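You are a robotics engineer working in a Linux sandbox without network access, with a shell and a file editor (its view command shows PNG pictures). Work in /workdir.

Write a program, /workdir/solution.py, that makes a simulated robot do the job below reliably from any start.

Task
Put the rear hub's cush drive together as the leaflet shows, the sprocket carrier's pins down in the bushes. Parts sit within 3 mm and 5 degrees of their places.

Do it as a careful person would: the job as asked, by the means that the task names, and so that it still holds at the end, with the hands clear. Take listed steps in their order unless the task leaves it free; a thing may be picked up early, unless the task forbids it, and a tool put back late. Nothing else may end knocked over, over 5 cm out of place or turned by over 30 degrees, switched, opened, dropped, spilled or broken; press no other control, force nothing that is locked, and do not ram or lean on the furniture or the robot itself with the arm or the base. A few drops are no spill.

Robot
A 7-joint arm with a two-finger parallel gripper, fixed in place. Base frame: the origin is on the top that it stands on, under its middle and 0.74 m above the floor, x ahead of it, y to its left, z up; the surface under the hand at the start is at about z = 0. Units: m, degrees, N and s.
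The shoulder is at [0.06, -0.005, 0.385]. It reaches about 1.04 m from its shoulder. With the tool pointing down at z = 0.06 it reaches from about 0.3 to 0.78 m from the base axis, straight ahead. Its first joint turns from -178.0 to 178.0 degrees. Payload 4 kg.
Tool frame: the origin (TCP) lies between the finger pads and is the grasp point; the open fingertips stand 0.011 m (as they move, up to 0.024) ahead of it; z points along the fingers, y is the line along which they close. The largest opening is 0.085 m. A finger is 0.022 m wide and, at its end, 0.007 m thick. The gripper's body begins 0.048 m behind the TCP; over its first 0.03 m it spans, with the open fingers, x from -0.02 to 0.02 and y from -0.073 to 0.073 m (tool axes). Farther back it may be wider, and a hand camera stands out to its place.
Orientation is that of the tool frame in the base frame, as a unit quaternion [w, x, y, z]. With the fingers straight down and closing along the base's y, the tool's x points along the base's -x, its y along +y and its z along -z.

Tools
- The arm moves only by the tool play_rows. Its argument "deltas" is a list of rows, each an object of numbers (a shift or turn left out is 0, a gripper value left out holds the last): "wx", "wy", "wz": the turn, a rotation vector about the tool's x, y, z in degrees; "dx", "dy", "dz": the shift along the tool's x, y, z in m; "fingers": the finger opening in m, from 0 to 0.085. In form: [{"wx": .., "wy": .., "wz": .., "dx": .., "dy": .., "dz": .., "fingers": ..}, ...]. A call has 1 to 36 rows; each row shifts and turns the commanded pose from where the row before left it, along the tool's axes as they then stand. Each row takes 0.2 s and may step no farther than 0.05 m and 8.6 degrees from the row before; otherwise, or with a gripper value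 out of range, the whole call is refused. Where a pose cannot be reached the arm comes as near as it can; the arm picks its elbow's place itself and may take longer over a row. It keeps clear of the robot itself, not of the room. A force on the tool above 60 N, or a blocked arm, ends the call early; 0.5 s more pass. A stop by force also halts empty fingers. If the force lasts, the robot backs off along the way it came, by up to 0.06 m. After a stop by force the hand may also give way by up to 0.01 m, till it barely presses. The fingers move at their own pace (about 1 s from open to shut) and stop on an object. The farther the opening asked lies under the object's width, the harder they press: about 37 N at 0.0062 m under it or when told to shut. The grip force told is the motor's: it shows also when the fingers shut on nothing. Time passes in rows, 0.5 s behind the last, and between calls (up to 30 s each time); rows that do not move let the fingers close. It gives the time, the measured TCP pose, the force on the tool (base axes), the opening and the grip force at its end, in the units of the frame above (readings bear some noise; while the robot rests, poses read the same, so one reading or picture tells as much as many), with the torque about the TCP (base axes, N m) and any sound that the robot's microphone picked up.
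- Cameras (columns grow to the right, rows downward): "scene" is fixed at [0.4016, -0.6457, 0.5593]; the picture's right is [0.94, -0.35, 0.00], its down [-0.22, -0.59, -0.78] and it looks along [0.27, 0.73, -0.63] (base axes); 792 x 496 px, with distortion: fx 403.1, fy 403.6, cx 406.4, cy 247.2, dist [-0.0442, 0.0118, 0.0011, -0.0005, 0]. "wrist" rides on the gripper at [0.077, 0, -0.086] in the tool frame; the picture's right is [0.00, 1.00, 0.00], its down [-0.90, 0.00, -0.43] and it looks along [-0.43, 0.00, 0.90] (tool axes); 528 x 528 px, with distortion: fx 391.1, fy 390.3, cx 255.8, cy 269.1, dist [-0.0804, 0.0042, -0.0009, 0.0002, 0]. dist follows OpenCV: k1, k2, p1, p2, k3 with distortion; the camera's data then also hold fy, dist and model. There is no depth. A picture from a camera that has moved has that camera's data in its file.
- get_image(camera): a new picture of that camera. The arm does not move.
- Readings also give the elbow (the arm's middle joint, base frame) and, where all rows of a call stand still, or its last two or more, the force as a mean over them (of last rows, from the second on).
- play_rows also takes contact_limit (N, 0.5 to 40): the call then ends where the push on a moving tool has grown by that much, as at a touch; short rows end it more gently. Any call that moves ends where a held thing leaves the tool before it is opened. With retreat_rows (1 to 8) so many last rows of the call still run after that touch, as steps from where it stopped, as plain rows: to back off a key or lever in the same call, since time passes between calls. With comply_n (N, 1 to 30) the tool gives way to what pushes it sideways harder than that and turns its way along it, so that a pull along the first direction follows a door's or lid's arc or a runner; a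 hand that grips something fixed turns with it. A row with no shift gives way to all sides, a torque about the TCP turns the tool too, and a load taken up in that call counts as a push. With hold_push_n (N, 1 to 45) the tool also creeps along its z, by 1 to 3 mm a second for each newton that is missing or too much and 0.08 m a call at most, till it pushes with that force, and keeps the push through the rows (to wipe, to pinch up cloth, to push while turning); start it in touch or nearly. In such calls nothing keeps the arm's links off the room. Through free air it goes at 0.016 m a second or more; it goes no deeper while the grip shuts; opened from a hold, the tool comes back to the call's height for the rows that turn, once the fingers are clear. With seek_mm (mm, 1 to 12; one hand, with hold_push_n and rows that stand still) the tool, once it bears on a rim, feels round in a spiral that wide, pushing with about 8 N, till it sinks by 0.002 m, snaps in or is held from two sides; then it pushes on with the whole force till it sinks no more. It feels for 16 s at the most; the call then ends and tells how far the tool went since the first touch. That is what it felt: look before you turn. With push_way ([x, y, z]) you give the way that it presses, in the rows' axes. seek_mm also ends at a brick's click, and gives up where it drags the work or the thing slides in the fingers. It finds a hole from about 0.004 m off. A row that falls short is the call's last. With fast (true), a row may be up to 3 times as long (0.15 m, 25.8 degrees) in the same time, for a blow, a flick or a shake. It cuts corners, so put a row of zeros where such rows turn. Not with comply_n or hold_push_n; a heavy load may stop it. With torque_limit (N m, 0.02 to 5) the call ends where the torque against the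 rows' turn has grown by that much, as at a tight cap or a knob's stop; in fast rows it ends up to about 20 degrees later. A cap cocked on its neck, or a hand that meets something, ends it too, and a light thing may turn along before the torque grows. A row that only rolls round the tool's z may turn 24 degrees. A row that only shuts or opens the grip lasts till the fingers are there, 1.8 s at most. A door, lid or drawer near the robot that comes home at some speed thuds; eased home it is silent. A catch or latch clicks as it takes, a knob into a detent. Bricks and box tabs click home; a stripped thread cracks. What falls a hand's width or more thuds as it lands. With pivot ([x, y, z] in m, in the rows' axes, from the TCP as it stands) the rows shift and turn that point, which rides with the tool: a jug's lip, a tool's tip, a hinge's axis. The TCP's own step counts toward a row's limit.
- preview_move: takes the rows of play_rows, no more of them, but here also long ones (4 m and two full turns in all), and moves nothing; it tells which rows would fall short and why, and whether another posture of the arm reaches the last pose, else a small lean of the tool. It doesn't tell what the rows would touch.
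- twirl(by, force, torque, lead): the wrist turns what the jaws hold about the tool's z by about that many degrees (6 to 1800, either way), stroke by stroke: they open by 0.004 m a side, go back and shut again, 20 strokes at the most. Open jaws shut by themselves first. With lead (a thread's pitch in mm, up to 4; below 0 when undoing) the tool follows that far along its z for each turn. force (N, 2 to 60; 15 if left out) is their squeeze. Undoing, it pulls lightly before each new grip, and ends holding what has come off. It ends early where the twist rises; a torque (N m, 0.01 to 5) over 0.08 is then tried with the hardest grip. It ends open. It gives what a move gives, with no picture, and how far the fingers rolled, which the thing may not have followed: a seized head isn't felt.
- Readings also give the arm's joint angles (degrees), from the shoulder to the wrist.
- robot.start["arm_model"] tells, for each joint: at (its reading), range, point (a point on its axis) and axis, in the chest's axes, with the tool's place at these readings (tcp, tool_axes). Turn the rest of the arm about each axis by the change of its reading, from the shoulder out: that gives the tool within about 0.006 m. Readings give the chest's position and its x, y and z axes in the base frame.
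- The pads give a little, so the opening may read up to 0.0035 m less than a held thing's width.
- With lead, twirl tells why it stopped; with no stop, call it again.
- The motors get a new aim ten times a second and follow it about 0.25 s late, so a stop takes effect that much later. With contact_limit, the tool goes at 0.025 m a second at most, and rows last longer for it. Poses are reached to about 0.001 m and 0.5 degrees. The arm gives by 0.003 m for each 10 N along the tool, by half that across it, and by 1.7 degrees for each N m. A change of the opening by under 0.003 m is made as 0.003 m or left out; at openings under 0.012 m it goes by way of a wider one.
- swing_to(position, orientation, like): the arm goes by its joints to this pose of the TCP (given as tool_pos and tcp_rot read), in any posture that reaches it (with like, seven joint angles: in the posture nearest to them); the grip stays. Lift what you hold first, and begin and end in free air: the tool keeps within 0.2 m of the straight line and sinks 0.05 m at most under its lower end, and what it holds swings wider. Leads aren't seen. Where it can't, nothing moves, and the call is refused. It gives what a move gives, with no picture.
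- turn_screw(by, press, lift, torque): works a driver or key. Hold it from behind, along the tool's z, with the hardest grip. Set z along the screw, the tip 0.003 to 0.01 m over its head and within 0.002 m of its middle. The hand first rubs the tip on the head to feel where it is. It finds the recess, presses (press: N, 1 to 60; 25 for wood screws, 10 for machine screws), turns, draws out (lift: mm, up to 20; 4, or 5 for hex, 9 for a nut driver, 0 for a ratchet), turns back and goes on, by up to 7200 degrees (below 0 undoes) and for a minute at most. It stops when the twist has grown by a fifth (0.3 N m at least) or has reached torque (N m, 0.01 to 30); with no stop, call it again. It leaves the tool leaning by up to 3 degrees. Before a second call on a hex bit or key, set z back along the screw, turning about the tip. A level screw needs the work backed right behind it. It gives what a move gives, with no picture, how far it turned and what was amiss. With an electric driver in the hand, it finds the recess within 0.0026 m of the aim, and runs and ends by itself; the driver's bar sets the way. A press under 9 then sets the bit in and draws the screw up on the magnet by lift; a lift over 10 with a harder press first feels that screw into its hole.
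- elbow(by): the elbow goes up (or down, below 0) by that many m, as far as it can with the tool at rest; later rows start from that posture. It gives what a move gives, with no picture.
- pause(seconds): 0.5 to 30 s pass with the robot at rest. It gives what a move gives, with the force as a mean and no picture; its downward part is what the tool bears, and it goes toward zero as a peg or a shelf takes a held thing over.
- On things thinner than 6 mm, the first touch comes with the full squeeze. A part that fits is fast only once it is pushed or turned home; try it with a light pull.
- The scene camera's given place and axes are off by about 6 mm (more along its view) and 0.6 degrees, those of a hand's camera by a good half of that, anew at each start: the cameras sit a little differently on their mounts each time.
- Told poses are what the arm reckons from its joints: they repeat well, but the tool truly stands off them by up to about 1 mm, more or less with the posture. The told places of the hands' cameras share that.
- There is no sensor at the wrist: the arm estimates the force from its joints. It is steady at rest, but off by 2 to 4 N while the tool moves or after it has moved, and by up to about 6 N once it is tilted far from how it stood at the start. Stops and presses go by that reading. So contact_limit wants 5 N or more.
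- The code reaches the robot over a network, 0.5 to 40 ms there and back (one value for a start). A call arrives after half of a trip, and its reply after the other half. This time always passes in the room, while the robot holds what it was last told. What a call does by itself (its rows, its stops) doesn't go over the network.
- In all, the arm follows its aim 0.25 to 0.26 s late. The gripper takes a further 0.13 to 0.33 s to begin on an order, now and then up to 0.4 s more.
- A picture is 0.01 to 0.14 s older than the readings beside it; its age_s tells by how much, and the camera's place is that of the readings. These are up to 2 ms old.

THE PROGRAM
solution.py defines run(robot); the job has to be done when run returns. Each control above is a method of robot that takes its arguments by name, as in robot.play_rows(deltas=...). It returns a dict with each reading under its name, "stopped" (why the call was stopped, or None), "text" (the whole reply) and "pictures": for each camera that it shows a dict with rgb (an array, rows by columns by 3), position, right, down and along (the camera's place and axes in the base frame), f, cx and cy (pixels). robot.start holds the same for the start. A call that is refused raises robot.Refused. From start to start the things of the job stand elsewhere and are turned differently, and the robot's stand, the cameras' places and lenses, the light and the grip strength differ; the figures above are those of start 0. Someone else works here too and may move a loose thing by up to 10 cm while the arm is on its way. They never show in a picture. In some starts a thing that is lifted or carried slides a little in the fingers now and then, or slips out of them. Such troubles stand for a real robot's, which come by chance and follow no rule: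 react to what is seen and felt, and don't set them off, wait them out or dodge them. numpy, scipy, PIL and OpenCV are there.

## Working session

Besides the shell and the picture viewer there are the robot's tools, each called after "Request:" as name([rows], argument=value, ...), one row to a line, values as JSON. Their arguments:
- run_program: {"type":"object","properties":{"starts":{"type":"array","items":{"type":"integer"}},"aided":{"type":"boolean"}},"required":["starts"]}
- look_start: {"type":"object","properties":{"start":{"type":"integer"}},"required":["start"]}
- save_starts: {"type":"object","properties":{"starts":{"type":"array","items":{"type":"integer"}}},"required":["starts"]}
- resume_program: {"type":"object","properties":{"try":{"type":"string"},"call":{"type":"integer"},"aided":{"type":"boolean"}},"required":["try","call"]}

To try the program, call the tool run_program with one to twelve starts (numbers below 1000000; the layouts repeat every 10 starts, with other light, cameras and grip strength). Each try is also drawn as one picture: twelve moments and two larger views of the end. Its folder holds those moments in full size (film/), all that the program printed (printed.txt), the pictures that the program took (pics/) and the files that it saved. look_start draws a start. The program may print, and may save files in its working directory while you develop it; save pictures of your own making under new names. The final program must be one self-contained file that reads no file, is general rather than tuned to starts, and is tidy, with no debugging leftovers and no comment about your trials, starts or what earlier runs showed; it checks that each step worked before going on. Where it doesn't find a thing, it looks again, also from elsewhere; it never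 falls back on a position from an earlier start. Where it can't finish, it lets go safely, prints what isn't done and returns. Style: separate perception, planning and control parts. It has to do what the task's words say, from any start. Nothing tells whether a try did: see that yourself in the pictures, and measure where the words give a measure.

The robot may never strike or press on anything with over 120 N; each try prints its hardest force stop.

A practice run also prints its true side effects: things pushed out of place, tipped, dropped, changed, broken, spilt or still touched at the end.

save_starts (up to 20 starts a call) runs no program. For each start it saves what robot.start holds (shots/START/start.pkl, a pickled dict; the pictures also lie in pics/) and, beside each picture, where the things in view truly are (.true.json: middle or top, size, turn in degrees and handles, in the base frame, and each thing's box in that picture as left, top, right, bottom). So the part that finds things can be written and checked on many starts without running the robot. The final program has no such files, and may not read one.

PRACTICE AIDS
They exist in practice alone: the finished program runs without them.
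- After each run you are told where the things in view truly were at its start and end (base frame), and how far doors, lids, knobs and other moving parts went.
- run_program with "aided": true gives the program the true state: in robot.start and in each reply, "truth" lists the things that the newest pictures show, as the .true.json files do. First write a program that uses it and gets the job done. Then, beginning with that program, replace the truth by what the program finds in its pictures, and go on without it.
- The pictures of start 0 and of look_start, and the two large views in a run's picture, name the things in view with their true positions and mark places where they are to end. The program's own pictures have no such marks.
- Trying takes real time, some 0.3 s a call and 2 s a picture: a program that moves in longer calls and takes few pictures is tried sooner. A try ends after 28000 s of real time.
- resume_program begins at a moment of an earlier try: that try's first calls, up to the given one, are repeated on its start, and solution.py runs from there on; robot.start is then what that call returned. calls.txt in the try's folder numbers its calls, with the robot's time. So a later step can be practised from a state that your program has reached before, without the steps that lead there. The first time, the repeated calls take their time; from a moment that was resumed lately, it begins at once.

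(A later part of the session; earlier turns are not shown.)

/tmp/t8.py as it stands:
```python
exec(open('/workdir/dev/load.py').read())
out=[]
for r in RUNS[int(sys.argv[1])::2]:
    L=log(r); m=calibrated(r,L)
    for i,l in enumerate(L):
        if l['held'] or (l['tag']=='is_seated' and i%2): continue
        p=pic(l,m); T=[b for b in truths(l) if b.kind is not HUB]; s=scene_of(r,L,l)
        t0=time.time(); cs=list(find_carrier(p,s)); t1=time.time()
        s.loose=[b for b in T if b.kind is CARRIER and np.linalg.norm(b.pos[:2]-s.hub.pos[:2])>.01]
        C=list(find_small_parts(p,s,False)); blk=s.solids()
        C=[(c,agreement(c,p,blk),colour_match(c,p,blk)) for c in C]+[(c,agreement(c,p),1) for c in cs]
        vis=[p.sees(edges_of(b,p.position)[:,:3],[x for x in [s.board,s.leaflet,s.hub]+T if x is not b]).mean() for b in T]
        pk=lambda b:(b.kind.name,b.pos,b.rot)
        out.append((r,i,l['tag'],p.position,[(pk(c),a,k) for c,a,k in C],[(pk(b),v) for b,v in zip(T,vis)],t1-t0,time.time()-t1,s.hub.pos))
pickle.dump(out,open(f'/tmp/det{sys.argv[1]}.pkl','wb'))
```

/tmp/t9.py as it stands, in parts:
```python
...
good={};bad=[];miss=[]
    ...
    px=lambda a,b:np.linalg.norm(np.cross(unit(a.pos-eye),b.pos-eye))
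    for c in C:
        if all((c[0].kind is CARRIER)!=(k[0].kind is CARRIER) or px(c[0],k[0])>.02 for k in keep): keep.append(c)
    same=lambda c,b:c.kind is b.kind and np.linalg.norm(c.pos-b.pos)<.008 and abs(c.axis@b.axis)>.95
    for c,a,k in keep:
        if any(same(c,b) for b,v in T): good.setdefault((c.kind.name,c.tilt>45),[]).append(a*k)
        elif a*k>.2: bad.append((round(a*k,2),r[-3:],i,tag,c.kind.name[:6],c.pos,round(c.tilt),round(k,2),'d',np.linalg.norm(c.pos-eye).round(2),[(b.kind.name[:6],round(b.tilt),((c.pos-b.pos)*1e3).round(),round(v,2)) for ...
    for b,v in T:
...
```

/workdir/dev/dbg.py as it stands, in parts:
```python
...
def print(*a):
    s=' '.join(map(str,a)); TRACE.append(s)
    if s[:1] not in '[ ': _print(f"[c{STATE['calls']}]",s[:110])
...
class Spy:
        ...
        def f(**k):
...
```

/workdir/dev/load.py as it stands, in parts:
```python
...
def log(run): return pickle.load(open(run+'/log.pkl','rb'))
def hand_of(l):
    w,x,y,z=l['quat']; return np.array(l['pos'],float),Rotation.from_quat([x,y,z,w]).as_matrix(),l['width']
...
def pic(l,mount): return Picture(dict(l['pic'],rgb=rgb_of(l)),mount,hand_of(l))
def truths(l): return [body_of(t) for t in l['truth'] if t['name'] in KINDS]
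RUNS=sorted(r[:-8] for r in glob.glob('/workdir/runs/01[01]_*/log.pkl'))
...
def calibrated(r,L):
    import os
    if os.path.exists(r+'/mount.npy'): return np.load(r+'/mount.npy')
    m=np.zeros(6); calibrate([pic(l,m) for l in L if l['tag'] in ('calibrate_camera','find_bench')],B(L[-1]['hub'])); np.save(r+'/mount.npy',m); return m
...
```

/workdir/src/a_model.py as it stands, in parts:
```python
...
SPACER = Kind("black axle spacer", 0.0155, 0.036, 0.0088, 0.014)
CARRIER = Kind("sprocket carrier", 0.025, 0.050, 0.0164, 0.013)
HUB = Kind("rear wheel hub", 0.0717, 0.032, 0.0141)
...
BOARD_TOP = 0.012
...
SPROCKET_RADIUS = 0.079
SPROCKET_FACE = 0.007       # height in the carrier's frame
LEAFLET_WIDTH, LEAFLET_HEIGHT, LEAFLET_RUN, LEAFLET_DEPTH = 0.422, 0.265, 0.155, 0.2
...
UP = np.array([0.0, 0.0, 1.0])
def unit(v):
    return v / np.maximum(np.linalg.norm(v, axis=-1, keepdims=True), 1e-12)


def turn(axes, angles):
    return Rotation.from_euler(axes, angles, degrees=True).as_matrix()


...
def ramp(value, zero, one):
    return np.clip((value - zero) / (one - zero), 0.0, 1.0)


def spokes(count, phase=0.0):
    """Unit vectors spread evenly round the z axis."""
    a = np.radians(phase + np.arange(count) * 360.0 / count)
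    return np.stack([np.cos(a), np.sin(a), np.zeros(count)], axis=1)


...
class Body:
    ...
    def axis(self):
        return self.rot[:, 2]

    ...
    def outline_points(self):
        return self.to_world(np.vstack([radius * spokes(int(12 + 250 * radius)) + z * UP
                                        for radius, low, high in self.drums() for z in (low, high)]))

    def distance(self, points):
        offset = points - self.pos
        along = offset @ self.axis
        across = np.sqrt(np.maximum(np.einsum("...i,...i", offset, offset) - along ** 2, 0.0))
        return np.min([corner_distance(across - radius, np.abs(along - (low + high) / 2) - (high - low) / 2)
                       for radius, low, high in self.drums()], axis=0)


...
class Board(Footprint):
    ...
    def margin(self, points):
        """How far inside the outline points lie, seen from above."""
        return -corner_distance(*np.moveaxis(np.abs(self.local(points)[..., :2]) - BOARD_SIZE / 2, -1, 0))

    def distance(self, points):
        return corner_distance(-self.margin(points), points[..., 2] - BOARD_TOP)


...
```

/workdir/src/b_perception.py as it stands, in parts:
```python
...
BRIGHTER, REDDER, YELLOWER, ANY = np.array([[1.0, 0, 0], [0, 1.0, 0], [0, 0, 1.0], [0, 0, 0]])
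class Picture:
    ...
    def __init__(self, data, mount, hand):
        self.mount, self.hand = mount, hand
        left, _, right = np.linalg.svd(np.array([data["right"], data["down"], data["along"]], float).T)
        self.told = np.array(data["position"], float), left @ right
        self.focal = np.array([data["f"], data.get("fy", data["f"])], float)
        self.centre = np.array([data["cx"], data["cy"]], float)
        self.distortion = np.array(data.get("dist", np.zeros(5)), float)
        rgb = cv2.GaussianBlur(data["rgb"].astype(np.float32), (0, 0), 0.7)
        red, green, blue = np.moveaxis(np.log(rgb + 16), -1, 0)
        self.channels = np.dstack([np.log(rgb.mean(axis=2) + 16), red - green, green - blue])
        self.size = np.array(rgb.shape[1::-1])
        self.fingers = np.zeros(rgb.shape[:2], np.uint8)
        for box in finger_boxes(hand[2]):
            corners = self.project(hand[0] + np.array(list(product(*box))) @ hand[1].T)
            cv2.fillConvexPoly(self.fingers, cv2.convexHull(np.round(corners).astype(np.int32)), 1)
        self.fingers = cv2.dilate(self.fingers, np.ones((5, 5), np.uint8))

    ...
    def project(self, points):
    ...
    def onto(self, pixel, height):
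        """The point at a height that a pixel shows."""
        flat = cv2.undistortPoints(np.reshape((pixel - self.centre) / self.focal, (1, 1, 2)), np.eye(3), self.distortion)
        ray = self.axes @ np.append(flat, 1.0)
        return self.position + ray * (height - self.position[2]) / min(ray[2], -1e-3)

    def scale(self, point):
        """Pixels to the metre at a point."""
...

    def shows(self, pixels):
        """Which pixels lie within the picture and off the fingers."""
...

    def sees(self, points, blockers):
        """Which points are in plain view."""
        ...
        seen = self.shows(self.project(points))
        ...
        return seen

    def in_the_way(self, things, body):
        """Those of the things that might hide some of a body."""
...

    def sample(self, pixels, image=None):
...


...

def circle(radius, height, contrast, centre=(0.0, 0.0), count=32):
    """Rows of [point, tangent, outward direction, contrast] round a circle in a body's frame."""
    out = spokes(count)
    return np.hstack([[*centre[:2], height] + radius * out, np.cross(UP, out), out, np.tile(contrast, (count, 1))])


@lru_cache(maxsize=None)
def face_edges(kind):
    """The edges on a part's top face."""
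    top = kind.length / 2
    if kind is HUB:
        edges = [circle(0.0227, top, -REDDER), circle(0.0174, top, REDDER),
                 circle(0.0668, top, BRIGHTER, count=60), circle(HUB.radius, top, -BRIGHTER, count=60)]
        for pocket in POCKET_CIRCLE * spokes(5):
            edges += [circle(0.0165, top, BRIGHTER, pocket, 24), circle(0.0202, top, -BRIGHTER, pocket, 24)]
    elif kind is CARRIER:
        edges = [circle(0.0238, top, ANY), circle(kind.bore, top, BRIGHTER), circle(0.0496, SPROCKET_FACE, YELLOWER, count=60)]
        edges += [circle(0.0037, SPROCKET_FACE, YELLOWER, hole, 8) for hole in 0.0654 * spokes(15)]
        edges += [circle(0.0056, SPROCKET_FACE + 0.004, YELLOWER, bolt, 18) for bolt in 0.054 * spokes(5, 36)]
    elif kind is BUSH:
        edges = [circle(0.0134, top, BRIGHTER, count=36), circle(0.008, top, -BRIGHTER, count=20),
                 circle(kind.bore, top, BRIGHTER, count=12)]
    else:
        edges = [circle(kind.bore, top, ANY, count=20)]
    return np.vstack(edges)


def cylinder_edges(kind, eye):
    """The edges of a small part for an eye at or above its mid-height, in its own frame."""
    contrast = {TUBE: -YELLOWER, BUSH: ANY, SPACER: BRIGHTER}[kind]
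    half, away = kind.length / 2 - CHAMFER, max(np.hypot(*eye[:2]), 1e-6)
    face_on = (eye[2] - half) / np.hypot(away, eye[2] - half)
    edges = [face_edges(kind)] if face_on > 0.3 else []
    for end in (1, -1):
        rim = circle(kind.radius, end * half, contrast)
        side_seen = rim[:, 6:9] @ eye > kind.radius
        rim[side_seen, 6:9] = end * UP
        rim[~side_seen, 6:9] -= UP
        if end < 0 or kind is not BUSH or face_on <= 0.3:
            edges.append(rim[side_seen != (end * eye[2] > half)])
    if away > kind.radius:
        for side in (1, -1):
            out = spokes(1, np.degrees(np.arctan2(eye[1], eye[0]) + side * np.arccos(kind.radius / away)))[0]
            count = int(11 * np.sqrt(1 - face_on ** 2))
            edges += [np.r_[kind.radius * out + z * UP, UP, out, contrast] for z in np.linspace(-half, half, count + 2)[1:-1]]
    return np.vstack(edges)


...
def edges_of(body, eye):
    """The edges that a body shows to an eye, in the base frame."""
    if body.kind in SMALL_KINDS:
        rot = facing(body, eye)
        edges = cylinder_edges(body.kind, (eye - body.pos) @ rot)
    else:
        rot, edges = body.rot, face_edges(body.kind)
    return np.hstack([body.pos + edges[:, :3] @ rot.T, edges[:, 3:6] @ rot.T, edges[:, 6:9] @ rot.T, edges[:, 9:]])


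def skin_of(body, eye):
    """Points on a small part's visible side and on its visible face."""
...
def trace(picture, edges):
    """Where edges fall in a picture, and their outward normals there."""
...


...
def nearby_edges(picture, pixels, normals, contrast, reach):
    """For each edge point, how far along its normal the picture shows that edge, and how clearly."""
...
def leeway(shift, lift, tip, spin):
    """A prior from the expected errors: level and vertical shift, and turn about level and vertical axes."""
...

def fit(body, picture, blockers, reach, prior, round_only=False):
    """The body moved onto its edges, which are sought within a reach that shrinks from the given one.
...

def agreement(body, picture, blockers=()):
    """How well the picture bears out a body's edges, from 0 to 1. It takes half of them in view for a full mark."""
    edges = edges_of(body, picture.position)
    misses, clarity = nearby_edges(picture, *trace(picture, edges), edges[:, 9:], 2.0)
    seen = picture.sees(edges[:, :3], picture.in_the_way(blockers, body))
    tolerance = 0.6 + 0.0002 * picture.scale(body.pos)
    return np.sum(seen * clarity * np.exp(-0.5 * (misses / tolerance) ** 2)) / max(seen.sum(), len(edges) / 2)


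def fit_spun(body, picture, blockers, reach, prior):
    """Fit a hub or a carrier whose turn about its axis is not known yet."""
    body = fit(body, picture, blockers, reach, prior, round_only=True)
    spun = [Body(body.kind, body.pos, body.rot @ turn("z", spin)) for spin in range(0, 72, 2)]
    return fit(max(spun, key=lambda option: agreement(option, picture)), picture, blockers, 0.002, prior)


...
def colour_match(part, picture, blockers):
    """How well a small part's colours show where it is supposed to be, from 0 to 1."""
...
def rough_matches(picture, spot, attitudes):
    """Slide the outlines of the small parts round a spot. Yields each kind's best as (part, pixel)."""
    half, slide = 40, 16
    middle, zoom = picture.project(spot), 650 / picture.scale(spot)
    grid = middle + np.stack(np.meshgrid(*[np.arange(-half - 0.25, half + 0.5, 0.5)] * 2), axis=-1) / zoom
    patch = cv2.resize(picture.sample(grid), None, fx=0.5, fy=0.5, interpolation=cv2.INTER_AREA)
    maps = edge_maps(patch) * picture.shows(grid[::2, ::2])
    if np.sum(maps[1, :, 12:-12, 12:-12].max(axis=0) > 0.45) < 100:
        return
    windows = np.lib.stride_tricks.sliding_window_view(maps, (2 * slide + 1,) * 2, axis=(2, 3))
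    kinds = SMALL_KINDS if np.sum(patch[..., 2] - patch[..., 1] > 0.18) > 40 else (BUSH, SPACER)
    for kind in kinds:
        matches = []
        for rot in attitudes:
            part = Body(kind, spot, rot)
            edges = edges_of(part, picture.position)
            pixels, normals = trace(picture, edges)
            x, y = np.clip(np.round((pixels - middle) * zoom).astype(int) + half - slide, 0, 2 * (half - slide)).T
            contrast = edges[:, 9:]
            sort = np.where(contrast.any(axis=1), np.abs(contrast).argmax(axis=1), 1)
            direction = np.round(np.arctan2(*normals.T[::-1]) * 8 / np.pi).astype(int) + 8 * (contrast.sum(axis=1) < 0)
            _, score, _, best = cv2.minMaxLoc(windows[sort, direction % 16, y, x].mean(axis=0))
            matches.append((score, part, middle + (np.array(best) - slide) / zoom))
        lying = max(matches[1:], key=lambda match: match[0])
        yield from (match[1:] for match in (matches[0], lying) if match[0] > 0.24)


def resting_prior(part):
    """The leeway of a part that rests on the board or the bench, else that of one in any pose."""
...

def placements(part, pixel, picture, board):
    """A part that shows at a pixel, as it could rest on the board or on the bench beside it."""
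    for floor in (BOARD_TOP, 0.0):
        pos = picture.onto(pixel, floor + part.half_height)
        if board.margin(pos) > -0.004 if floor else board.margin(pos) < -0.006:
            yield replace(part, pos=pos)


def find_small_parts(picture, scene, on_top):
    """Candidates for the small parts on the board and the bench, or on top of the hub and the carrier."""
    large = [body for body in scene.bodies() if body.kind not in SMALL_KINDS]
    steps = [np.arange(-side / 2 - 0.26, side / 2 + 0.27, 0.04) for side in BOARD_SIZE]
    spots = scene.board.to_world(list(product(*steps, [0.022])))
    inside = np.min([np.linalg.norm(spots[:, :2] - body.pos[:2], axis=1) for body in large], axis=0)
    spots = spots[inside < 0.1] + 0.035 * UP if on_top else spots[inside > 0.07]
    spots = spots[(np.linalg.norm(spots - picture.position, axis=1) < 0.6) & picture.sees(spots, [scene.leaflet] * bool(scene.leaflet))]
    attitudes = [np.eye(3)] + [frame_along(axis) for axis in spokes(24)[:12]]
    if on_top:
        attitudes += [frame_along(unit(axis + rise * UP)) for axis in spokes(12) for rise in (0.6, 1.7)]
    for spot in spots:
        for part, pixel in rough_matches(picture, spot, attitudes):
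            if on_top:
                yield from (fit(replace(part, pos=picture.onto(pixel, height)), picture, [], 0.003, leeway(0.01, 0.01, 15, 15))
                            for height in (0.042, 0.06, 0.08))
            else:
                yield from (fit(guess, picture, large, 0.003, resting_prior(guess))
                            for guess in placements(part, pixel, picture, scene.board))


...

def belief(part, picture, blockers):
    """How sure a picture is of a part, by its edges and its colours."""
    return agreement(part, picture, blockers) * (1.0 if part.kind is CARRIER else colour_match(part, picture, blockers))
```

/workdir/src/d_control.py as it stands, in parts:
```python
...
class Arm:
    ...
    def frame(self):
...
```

View /workdir/pics/sheet.png

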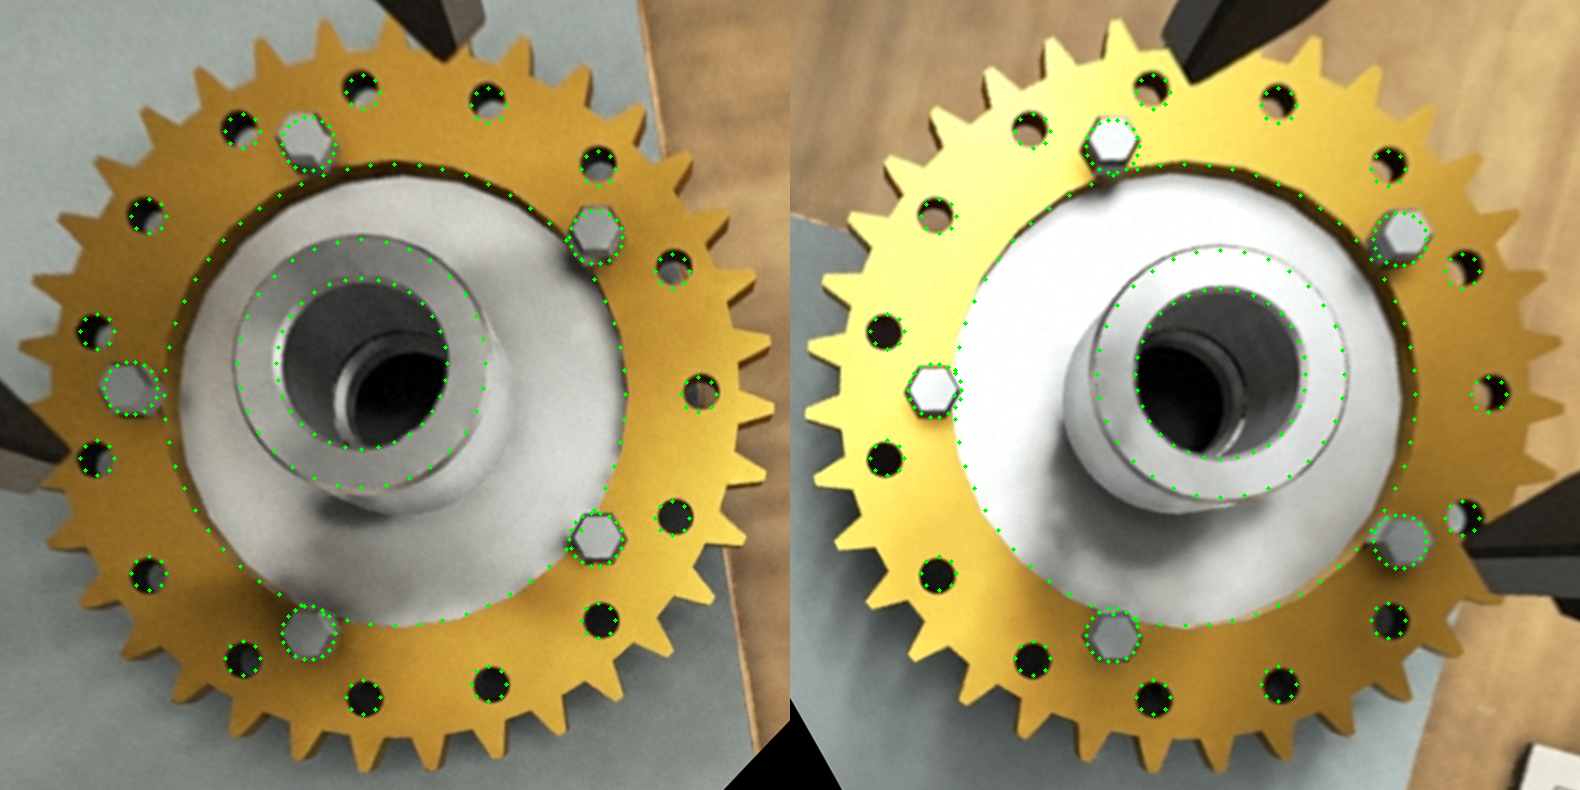

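```bash
cd /workdir && python3 - <<'E'
p='src/b_perception.py'; s=open(p).read()
a=s.index("def circle("); b=s.index("@lru_cache")
s=s[:a]+'''def circle(radius, height, contrast, centre=(0.0, 0.0), count=32, far_rise=0.0):
    """Edge points round a circle in a body's frame.

    A row holds the point, the tangent, the outward direction, the contrast, and how
    much higher the edge shows where it is on the side away from the eye.
    """
    out = spokes(count)
    return np.hstack([[*centre[:2], height] + radius * out, np.cross(UP, out), out, np.tile([*contrast, far_rise], (count, 1))])


def bolt_head(angle):
    """Edge points on the six flats of a bolt on the sprocket."""
    flats = circle(0.0053, SPROCKET_FACE, YELLOWER, count=6, far_rise=0.003)
    edges = np.repeat(flats, 3, axis=0)
    edges[:, :3] += np.tile([-0.0017, 0.0, 0.0017], 6)[:, None] * edges[:, 3:6]
    edges[:, :9] = (edges[:, :9].reshape(-1, 3) @ turn("z", angle + 30).T).reshape(-1, 9)
    edges[:, :3] += 0.0543 * spokes(1, angle)
    return edges


'''+s[b:]
s=s.replace('''        edges = [circle(0.0238, top, ANY), circle(kind.bore, top, BRIGHTER), circle(0.0496, SPROCKET_FACE, YELLOWER, count=60)]
        edges += [circle(0.0037, SPROCKET_FACE, YELLOWER, hole, 8) for hole in 0.0654 * spokes(15)]
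        edges += [circle(0.0056, SPROCKET_FACE + 0.004, YELLOWER, bolt, 18) for bolt in 0.054 * spokes(5, 36)]
''','''        edges = [circle(kind.bore, top, BRIGHTER, far_rise=-0.001), circle(0.0496, SPROCKET_FACE, YELLOWER, count=60, far_rise=-0.003)]
        edges += [circle(0.0037, SPROCKET_FACE, YELLOWER + BRIGHTER / 2, hole, 8) for hole in 0.0654 * spokes(15)]
        edges += [bolt_head(angle) for angle in range(36, 360, 72)]
''')
s=s.replace("UP, out, contrast] for z","UP, out, contrast, 0.0] for z")
s=s.replace('''        rot, edges = body.rot, face_edges(body.kind)
    return np.hstack([body.pos + edges[:, :3] @ rot.T, edges[:, 3:6] @ rot.T, edges[:, 6:9] @ rot.T, edges[:, 9:]])''','''        rot, edges = body.rot, face_edges(body.kind).copy()
        edges[:, 2] += edges[:, 12] * (np.sum(((eye - body.pos) @ rot - edges[:, :3]) * edges[:, 6:9], axis=1) < 0)
    return np.hstack([body.pos + edges[:, :3] @ rot.T, edges[:, 3:6] @ rot.T, edges[:, 6:9] @ rot.T, edges[:, 9:12]])''')
open(p,'w').write(s)
E
cat > /tmp/t11.py <<'E'
exec(open('/workdir/dev/load.py').read())
G=[(0,32),(32,92),(92,212),(212,302)]; obs=[]
for r in RUNS:
    L=log(r); m=calibrated(r,L)
    for l in L:
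        p=pic(l,m); t=[b for b in truths(l) if b.kind is CARRIER][0]
        if np.linalg.norm(t.pos-p.position)>.35 or p.sees(edges_of(t,p.position)[:,:3],[]).mean()<.75 or (r.endswith('8') and t.pos[2]<.04) or (l['held'] and l['held'][0]!=CARRIER.name) or 7 in l['filled']: continue
        if np.linalg.norm([b for b in truths(l) if b.kind is SPACER][0].pos[:2]-t.pos[:2])<.01: continue
        c=fit(t,p,[],.003,leeway(.005,.002,.01,3)); f=fit(c,p,[],.001,leeway(.005,.005,5,3))
        print(r[-3:],l['tag'],np.linalg.norm(t.pos-p.position).round(2),((c.pos-t.pos)*1e3).round(1),round(c.yaw-t.yaw,1),round(agreement(c,p),2),'tilt',np.degrees(f.axis@hand_of(l)[1])[:2].round(1)) if len(sys.argv)>1 else 0
        e=edges_of(c,p.position); px,n=trace(p,e); ms,cl=nearby_edges(p,px,n,e[:,9:],2.5); ok=p.shows(px)&(cl>.3); far=np.sum((p.position-e[:,:3])*e[:,6:9],1)<0
        obs.append((p,c,e,px+ms[:,None]*n,n,ok,far))
N=len(obs)
def res(v):
    out=[]
    for i,(p,c,e,q,n,ok,far) in enumerate(obs):
        P=e[:,:3].copy(); d=v[13+4*i:17+4*i]; rad=unit((P-c.pos)*[1,1,0])
        for k,(a,b) in enumerate(G): P[a:b]+=v[3*k]*e[a:b,6:9]+(v[3*k+1]*(k!=2)+v[3*k+2]*far[a:b,None])*UP
        P[212:]+=v[12]*rad[212:]
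        P=P+d[:3]+d[3]*np.cross(UP,P-c.pos); out.append(((p.project(P)-q)*n).sum(1)[ok])
    return np.concatenate(out+[v[7:8]*1e4])
v=least_squares(res,np.zeros(13+4*N),x_scale='jac',loss='cauchy',f_scale=.5,max_nfev=12).x
print(N,'bore,inner,holes,bolts: dr,dz,dfar\n',v[:12].reshape(4,3)*1e3,v[12]*1e3,np.median(abs(res(v))))
E
python3 /tmp/t11.py
```

```text
28 bore,inner,holes,bolts: dr,dz,dfar
 [[-0.645 -0.451  0.43 ]
 [ 0.192 -0.189 -1.063]
 [-0.288  0.     0.019]
 [-0.398  0.417  2.225]] -0.37287321428496123 0.4288707856464054
```

```bash
cd /workdir && python3 - <<'E'
p='src/b_perception.py'; s=open(p).read()
s=s.replace("circle(kind.bore, top, BRIGHTER, far_rise=-0.001), circle(0.0496, SPROCKET_FACE, YELLOWER, count=60, far_rise=-0.003)","circle(kind.bore, top - 0.0005, BRIGHTER), circle(0.0498, SPROCKET_FACE, YELLOWER, count=60, far_rise=-0.004)")
s=s.replace("circle(0.0037, SPROCKET_FACE","circle(0.0034, SPROCKET_FACE").replace("circle(0.0053, SPROCKET_FACE, YELLOWER, count=6, far_rise=0.003)","circle(0.005, SPROCKET_FACE, YELLOWER, count=6, far_rise=0.005)").replace("0.0543 * spokes","0.054 * spokes")
open(p,'w').write(s)
p='src/a_model.py'; s=open(p).read()
s=s.replace("0.050, 0.0164,","0.050, 0.0158,")
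open(p,'w').write(s)
E
python3 /tmp/t11.py v | sed 's/\. /.0/g'
```

```text
rt2 calibrate_camera 0.35 [2.1 1.2 1.4] 0.7 0.36 tilt [ 0.1 -0.2]
rt2 pick 0.19 [ 1.3 -0.1  1.0] 0.5 0.57 tilt [-0.1  0.4]
rt2 pick 0.14 [ 1.5 -0.1  1.8] 0.5 0.44 tilt [0.1 0.4]
rt2 insert 0.14 [ 1.3 -0.5  1.6] -0.1 0.38 tilt [0.2 0.1]
rt2 is_seated 0.19 [ 0.7 -0.3  1.1] 0.1 0.54 tilt [-0.0 0.]
101 pick 0.19 [1.7 0.7 1.3] 0.6 0.54 tilt [-0.0 -0.4]
101 pick 0.14 [1.9 0.6 2.0] 0.6 0.46 tilt [ 0.2 -0.3]
101 insert 0.14 [1.7 1.0 1.3] -0.6 0.36 tilt [ 0.2 -0.2]
101 is_seated 0.19 [2.0 1.1 1.2] -0.3 0.51 tilt [-0.3 -0.1]
103 pick 0.2 [-1.1  2.0  0.7] 0.2 0.5 tilt [-0.0  0.1]
103 pick 0.15 [-1.3  2.4  0.9] 0.3 0.47 tilt [0.2 0.0]
103 is_seated 0.2 [-1.9  2.4  0.8] 0.0 0.49 tilt [-0.7 -0.0]
104 pick 0.19 [0.2 0.4 1.4] 0.1 0.48 tilt [0.0 0.4]
104 pick 0.14 [0.1 0.6 1.4] 0.2 0.48 tilt [ 0.1 -0.1]
104 is_seated 0.19 [0.4 0.3 0.9] 0.1 0.51 tilt [ 0.1 -0.2]
107 calibrate_camera 0.35 [-1.2  0.9  3.2] 0.4 0.27 tilt [0.00.]
107 pick 0.19 [-0.4 -1.5  0.9] -0.3 0.5 tilt [-0.3  0.1]
107 pick 0.14 [-0.2 -1.2  1.5] -0.3 0.48 tilt [ 0.1 -0.2]
107 recover 0.26 [ 0.2 -0.8  1.4] -0.4 0.48 tilt [ 7.7 -1.0]
107 pick 0.19 [ 0.2 -0.8  0.8] -0.4 0.5 tilt [-0.0 -0.2]
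107 pick 0.14 [ 0.3 -0.7  1.6] -0.4 0.48 tilt [ 0.2 -0.2]
107 is_seated 0.19 [ 0.4 -1.7  0.8] -0.4 0.48 tilt [-0.4 -0.0]
108 insert 0.15 [ 2.4 -0.2  0.2] 0.9 0.28 tilt [-7.7  2.1]
108 is_seated 0.19 [1.4 0.1 0.6] -0.4 0.56 tilt [-7.9 -0.2]
109 pick 0.19 [0.7 0.5 0.7] -0.3 0.51 tilt [-0.1 -0.0]
109 pick 0.14 [0.4 0.6 1.0] -0.3 0.48 tilt [ 0.2 -0.2]
109 insert 0.14 [0.6 0.9 1.2] -0.3 0.37 tilt [ 0.3 -0.2]
109 is_seated 0.19 [1.2 0.1 0.6] -0.2 0.51 tilt [ 0.1 -0.3]
28 bore,inner,holes,bolts: dr,dz,dfar
 [[-0.119 -0.187 -0.324]
 [ 0.041 -0.149 -0.565]
 [ 0.005 -0.0   -0.086]
 [-0.271  0.211  0.898]] -0.0672996245585698 0.44648003582691137
```

```bash
cd /workdir && python3 - <<'E'
p='src/a_model.py'; s=open(p).read()
s=s.replace("SPROCKET_FACE = 0.007 ","SPROCKET_FACE = 0.008 ")
open(p,'w').write(s)
p='src/b_perception.py'; s=open(p).read()
s=s.replace("circle(kind.bore, top - 0.0005, BRIGHTER), circle(0.0498","circle(kind.bore, top, BRIGHTER, far_rise=-0.0005), circle(0.0498")
a=s.index("def agreement"); b=s.index("def fit_spun")
s=s[:a]+'''def support(body, picture, blockers):
    """A body's edges, which of them are in view, and how well the picture bears out each, from 0 to 1."""
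    edges = edges_of(body, picture.position)
    misses, clarity = nearby_edges(picture, *trace(picture, edges), edges[:, 9:], 2.0)
    seen = picture.sees(edges[:, :3], picture.in_the_way(blockers, body))
    return edges, seen, seen * clarity * np.exp(-0.5 * (misses / (0.6 + 0.0002 * picture.scale(body.pos))) ** 2)


def agreement(body, picture, blockers=()):
    """The mean support of a body's edges. It takes half of them in view for a full mark."""
    _, seen, marks = support(body, picture, blockers)
    return marks.sum() / max(seen.sum(), len(seen) / 2)


'''+s[b:]
a=s.index("def belief")
s=s[:a]+'''def belief(part, picture, blockers):
    """How sure a picture is of a part that was not expected there: by its whole outline and its colours."""
    if part.kind is CARRIER:
        return agreement(part, picture)
    edges, seen, marks = support(part, picture, blockers)
    sure = marks.sum() / max(seen.sum(), 1) * ramp(seen.mean(), 0.65, 0.85) * colour_match(part, picture, blockers)
    side, face = skin_of(part, picture.position)
    if sure and not len(face):
        along, across = edges[:, 6:9] @ part.axis, edges[:, 6:9] @ np.cross(part.axis, picture.position - part.pos)
        borders = [along > 0.5, along < -0.5, (abs(along) < 0.5) & (across > 0), (abs(along) < 0.5) & (across < 0)]
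        streaks = np.abs(np.diff(picture.sample(picture.project(side))[:, 0].reshape(3, -1), axis=0)).mean()
        sure *= ramp(min(marks[border].sum() / max(border.sum(), 1) for border in borders), 0.08, 0.22) * ramp(streaks, 0.25, 0.12)
    return sure
'''
s=s.replace('''                yield from (fit(guess, picture, large, 0.003, resting_prior(guess))
                            for guess in placements(part, pixel, picture, scene.board))''','''                yield from (fit(guess, picture, large, 0.003, resting_prior(guess))
                            for guess in placements(part, pixel, picture, scene))''')
s=s.replace('''def placements(part, pixel, picture, board):
    """A part that shows at a pixel, as it could rest on the board or on the bench beside it."""
    for floor in (BOARD_TOP, 0.0):
        pos = picture.onto(pixel, floor + part.half_height)
        if board.margin(pos) > -0.004 if floor else board.margin(pos) < -0.006:
            yield replace(part, pos=pos)
''','''def placements(part, pixel, picture, scene):
    """A part that shows at a pixel, as it could rest on the board or on the bench beside it."""
    for floor in (BOARD_TOP, 0.0):
        pos = picture.onto(pixel, floor + part.half_height)
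        borne = scene.board.margin(pos) > -0.004 if floor else scene.board.margin(pos) < -0.006
        if borne and all(thing.distance(pos) > 0.006 for thing in (scene.hub, scene.leaflet) if thing):
            yield replace(part, pos=pos)
''')
s=s.replace("match[0] > 0.24","match[0] > ROUGH")+"\nROUGH=0.24\n"
s=s.replace("(match[1:] for match","(DBG(match) for match")+"def DBG(m):\n    global LASTSCORE; LASTSCORE=m[0]; return m[1:]\n"
open(p,'w').write(s)
s=open('/tmp/t8.py').read()
s=s.replace("C=list(find_small_parts(p,s,False))","C=[(c,LASTSCORE) for c in find_small_parts(p,s,False)]").replace("C=[(c,agreement(c,p,blk),colour_match(c,p,blk)) for c in C]","C=[(c,belief(c,p,blk),1+1e-3*sc) for c,sc in C]")
open('/tmp/t8.py','w').write(s)
s=open('/tmp/t9.py').read()
s=s.replace(".append(a*k)\n",".append(a*k); good.setdefault('rough '+c.kind.name,[]).append((k-1)*1e3)\n")
open('/tmp/t9.py','w').write(s)
E
export OMP_NUM_THREADS=1 OPENBLAS_NUM_THREADS=1; (python3 /tmp/t8.py 0 & python3 /tmp/t8.py 1; wait); python3 /tmp/t9.py x 40 1| sed 's/np.float64//g;s/array//g;s/np.float32//g'
```

```text
time [0.005 0.584 0.726] [1.001 2.579 4.247] 242
('black axle spacer', np.False_) 45 [0.   0.03 0.47 0.53 0.66]
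rough black axle spacer 47 [0.51 0.56 0.69 0.75 0.82]
('cush bush', np.False_) 175 [0.   0.29 0.52 0.56 0.67]
rough cush bush 206 [0.27 0.42 0.63 0.71 0.8 ]
('brass distance tube', np.False_) 34 [0.25 0.34 0.37 0.42 0.52]
rough brass distance tube 35 [0.42 0.6  0.63 0.69 0.79]
('sprocket carrier', np.False_) 43 [0.27 0.29 0.34 0.45 0.55]
rough sprocket carrier 43 [0. 0. 0. 0. 0.]
('cush bush', np.True_) 31 [0.   0.   0.13 0.45 0.62]
('brass distance tube', np.True_) 1 [0.18 0.18 0.18 0.18 0.18]
('black axle spacer', np.True_) 2 [0.19 0.19 0.2  0.2  0.22]
BAD 19
0.43 rt2 15 pick cush b [0.389 0.707 0.015] 0 1.0 d 0.25 [('cush b', 90, ([-30.,   3.,  -0.]), (0.87))]
0.33 103 6 search sprock [0.375 0.198 0.045] 2 1 d 0.41 [('sprock', 0, ([-2.,  7.,  8.]), (0.57))]
0.32 103 2 calibrate_camera cush b [0.174 0.635 0.027] 90 1.0 d 0.37 []
0.3 rt2 26 pick black  [0.321 0.969 0.016] 90 1.0 d 0.5 []
0.3 109 2 calibrate_camera cush b [0.149 0.635 0.027] 90 1.0 d 0.35 []
0.3 104 9 pick black  [0.335 0.431 0.027] 90 1.0 d 0.25 [('black ', 0, ([ 0.,  2., -3.]), (0.81))]
0.28 101 4 calibrate_camera sprock [0.314 0.215 0.043] 1 1 d 0.36 [('sprock', 0, ([-1.,  6.,  6.]), (0.86))]
0.28 104 2 find_bench sprock [0.289 0.172 0.046] 2 1 d 0.6 [('sprock', 0, ([-2.,  4.,  9.]), (0.66))]
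0.27 108 5 calibrate_camera cush b [0.203 0.591 0.027] 90 1.0 d 0.29 []
0.26 rt2 6 search cush b [0.261 0.681 0.027] 90 1.0 d 0.46 []
0.26 104 8 search sprock [0.289 0.173 0.046] 1 1 d 0.42 [('sprock', 0, ([-2.,  5.,  9.]), (0.46))]
0.25 103 6 search cush b [0.369 0.67  0.027] 90 1.0 d 0.46 [('cush b', 0, ([ -8., -22.,   0.]), (1.0))]
0.24 rt2 11 pick cush b [0.293 0.659 0.027] 90 1.0 d 0.22 []
0.23 107 8 search cush b [0.19  0.737 0.027] 90 1.0 d 0.46 [('cush b', 0, ([ 1., 28.,  0.]), (1.0))]
0.22 107 7 calibrate_camera cush b [0.176 0.626 0.027] 90 1.0 d 0.26 [('cush b', 0, ([18., 24.,  0.]), (1.0))]
0.22 109 6 search cush b [0.316 0.72  0.027] 90 1.0 d 0.46 [('cush b', 0, ([ 2., 30.,  0.]), (1.0))]
0.22 108 2 calibrate_camera cush b [0.171 0.593 0.027] 90 1.0 d 0.31 [('cush b', 0, ([-11.,  26.,  -0.]), (1.0))]
0.22 108 14 pick black  [0.182 0.571 0.03 ] 0 1.0 d 0.19 [('cush b', 0, ([0., 4., 3.]), (1.0))]
0.21 101 6 search cush b [0.373 0.666 0.027] 90 1.0 d 0.46 [('cush b', 0, ([ 8., 26.,  0.]), (1.0))]
MISS 34
rt2 33 pick cush b [0.419 0.704 0.015] 90 1.0 0.18 [((0.0), 1.0)]
rt2 34 pick cush b [0.419 0.704 0.015] 90 1.0 0.13 [((0.0), 1.0)]
rt2 35 recover cush b [0.416 0.706 0.015] 90 1.0 0.28 [((0.0), 1.0)]
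rt2 36 pick cush b [0.416 0.706 0.015] 90 1.0 0.18 [((0.0), 1.0)]
rt2 37 pick cush b [0.416 0.706 0.015] 90 1.0 0.13 [((0.0), 1.0)]
103 6 search brass  [0.454 0.377 0.013] 90 0.83 0.41 [((0.0), 1.0)]
103 14 pick cush b [0.123 0.55  0.015] 90 1.0 0.22 [((0.0), 1.0)]
103 22 pick cush b [0.308 0.753 0.015] 90 1.0 0.22 [((0.0), 1.0)]
103 23 pick cush b [0.308 0.753 0.015] 90 1.0 0.16 [((0.0), 1.0)]
103 38 pick cush b [0.308 0.753 0.015] 90 1.0 0.13 [((0.0), 1.0)]
107 0 find_bench brass  [0.311 0.344 0.031] 0 1.0 0.52 [((0.0), 1.0)]
107 21 pick cush b [0.254 0.809 0.015] 90 0.94 0.22 [((0.0), 1.0)]
107 30 pick cush b [0.254 0.809 0.015] 90 1.0 0.13 [((0.0), 1.0)]
109 6 search black  [0.454 0.307 0.015] 90 0.9 0.43 [((0.0), 1.0)]
109 15 pick cush b [0.244 0.807 0.015] 90 0.9 0.22 [((0.0), 1.0)]
109 15 pick cush b [0.314 0.69  0.027] 0 1.0 0.19 [((0.19), 1.0)]
109 23 pick cush b [0.244 0.807 0.015] 90 1.0 0.22 [((0.0), 1.0)]
109 27 pick cush b [0.244 0.807 0.015] 90 1.0 0.18 [((0.0), 1.0)]
109 28 pick cush b [0.244 0.807 0.015] 90 1.0 0.13 [((0.0), 1.0)]
101 4 calibrate_camera sprock [0.315 0.209 0.037] 0 0.86 0.37 [((0.26), 1)]
101 7 pick black  [0.336 0.578 0.03 ] 0 1.0 0.19 [((0.13), 1.0)]
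101 8 pick black  [0.336 0.578 0.03 ] 0 0.88 0.13 [((0.15), 1.0)]
101 28 pick cush b [0.465 0.703 0.015] 90 1.0 0.13 [((0.0), 1.0)]
104 9 pick black  [0.335 0.429 0.03 ] 0 0.81 0.25 [((0.0), 1.0)]
104 17 pick cush b [0.345 0.755 0.015] 90 0.83 0.2 [((0.0), 1.0)]
```

View /workdir/pics/sheet.png

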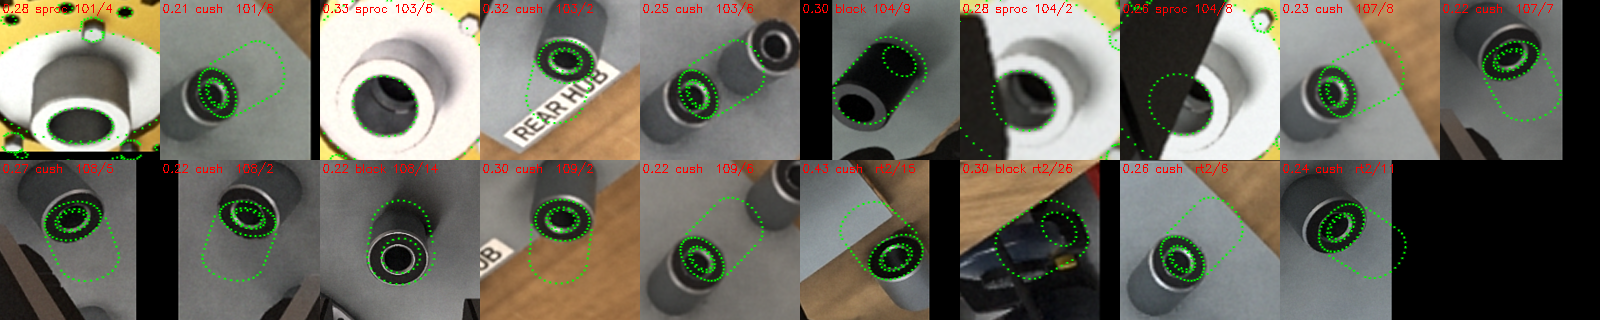

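```bash
cd /workdir && python3 - <<'E'
p='src/b_perception.py'; s=open(p).read()
s=s.replace("rim[~side_seen, 6:9] -= UP","rim[~side_seen, 6:9] += UP")
s=s.replace("ROUGH=0.24","ROUGH=0.33")
s=s.replace("def belief(",'''def overlap(part, other, picture):
    """The share of the smaller of two parts' outlines that the other covers in a picture."""
    hulls = [cv2.convexHull(picture.project(body.outline_points()).astype(np.float32)) for body in (part, other)]
    return cv2.intersectConvexConvex(*hulls)[0] / max(min(map(cv2.contourArea, hulls)), 1.0)


def belief(''')
open(p,'w').write(s)
s=open('/tmp/t9.py').read()
s=s.replace("    for c in C:\n","    if r not in LL: LL={r:log(r)}\n    p=pic(LL[r][i],calibrated(r,LL[r]))\n    for c in C:\n").replace("px(c[0],k[0])>.02","overlap(c[0],k[0],p)<.3").replace("good={}","LL={};good={}")
open('/tmp/t9.py','w').write(s)
E
export OMP_NUM_THREADS=1 OPENBLAS_NUM_THREADS=1; (python3 /tmp/t8.py 0 & python3 /tmp/t8.py 1; wait); python3 /tmp/t9.py x 40 1| sed 's/np.float64//g;s/array//g;s/np.float32//g'
```

```text
time [0.005 0.59  0.749] [0.83  2.118 3.848] 242
('black axle spacer', np.False_) 45 [0.   0.14 0.49 0.53 0.66]
rough black axle spacer 49 [0.34 0.45 0.7  0.75 0.86]
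('cush bush', np.False_) 173 [0.   0.33 0.52 0.57 0.67]
rough cush bush 219 [0.35 0.44 0.64 0.71 0.8 ]
('cush bush', np.True_) 46 [0.   0.   0.15 0.39 0.62]
('brass distance tube', np.False_) 34 [0.3  0.35 0.38 0.42 0.52]
rough brass distance tube 38 [0.45 0.57 0.64 0.68 0.79]
('sprocket carrier', np.False_) 43 [0.27 0.29 0.34 0.45 0.55]
rough sprocket carrier 43 [0. 0. 0. 0. 0.]
('brass distance tube', np.True_) 4 [0.04 0.06 0.13 0.17 0.27]
('black axle spacer', np.True_) 4 [0.   0.03 0.14 0.2  0.54]
BAD 9
0.33 103 6 search sprock [0.375 0.198 0.045] 2 1 d 0.41 [('sprock', 0, ([-2.,  7.,  8.]), (0.57))]
0.31 104 9 pick black  [0.335 0.431 0.027] 90 1.0 d 0.25 [('black ', 0, ([ 0.,  2., -3.]), (0.81))]
0.3 rt2 26 pick black  [0.321 0.969 0.016] 90 1.0 d 0.5 []
0.28 101 4 calibrate_camera sprock [0.314 0.215 0.043] 1 1 d 0.36 [('sprock', 0, ([-1.,  6.,  6.]), (0.86))]
0.28 104 2 find_bench sprock [0.289 0.172 0.046] 2 1 d 0.6 [('sprock', 0, ([-2.,  4.,  9.]), (0.66))]
0.26 104 8 search sprock [0.289 0.173 0.046] 1 1 d 0.42 [('sprock', 0, ([-2.,  5.,  9.]), (0.46))]
0.22 108 14 pick black  [0.182 0.571 0.03 ] 0 1.0 d 0.19 [('cush b', 0, ([0., 4., 3.]), (1.0))]
0.21 109 6 search black  [0.455 0.322 0.016] 90 1.0 d 0.42 [('black ', 90, ([ 1., 15.,  1.]), (0.9))]
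0.21 101 5 calibrate_camera black  [0.337 0.576 0.027] 90 1.0 d 0.28 [('black ', 0, ([ 1., -2., -3.]), (0.66))]
MISS 27
rt2 33 pick cush b [0.419 0.704 0.015] 90 1.0 0.18 [((0.14), 1.0)]
rt2 34 pick cush b [0.419 0.704 0.015] 90 1.0 0.13 [((0.13), 1.0)]
rt2 35 recover cush b [0.416 0.706 0.015] 90 1.0 0.28 [((0.13), 1.0)]
rt2 37 pick cush b [0.416 0.706 0.015] 90 1.0 0.13 [((0.0), 1.0)]
103 6 search brass  [0.454 0.377 0.013] 90 0.83 0.41 [((0.1), 1.0)]
103 22 pick cush b [0.308 0.753 0.015] 90 1.0 0.22 [((0.19), 1.0)]
103 23 pick cush b [0.308 0.753 0.015] 90 1.0 0.16 [((0.0), 1.0)]
103 38 pick cush b [0.308 0.753 0.015] 90 1.0 0.13 [((0.21), 1.0)]
107 0 find_bench brass  [0.311 0.344 0.031] 0 1.0 0.52 [((0.0), 1.0)]
107 30 pick cush b [0.254 0.809 0.015] 90 1.0 0.13 [((0.05), 1.0)]
109 6 search black  [0.454 0.307 0.015] 90 0.9 0.43 [((0.0), 1.0)]
109 15 pick cush b [0.244 0.807 0.015] 90 0.9 0.22 [((0.0), 1.0)]
109 15 pick cush b [0.314 0.69  0.027] 0 1.0 0.19 [((0.19), 1.0)]
109 28 pick cush b [0.244 0.807 0.015] 90 1.0 0.13 [((0.0), 1.0)]
101 4 calibrate_camera sprock [0.315 0.209 0.037] 0 0.86 0.37 [((0.26), 1)]
101 7 pick black  [0.336 0.578 0.03 ] 0 1.0 0.19 [((0.13), 1.0)]
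101 8 pick black  [0.336 0.578 0.03 ] 0 0.88 0.13 [((0.15), 1.0)]
104 9 pick black  [0.335 0.429 0.03 ] 0 0.81 0.25 [((0.0), 1.0)]
104 17 pick cush b [0.345 0.755 0.015] 90 0.83 0.2 [((0.01), 1.0)]
104 21 pick cush b [0.345 0.755 0.015] 90 1.0 0.21 [((0.11), 1.0)]
104 30 pick cush b [0.345 0.755 0.015] 90 1.0 0.13 [((0.12), 1.0)]
108 6 search brass  [0.354 0.614 0.013] 90 0.81 0.46 [((0.17), 1.0)]
108 6 search black  [0.354 0.335 0.015] 90 0.9 0.41 [((0.0), 1.0)]
108 14 pick cush b [0.182 0.567 0.027] 0 1.0 0.19 [((0.11), 1.0)]
108 15 pick cush b [0.182 0.567 0.027] 0 1.0 0.14 [((0.22), 1.0)]
```

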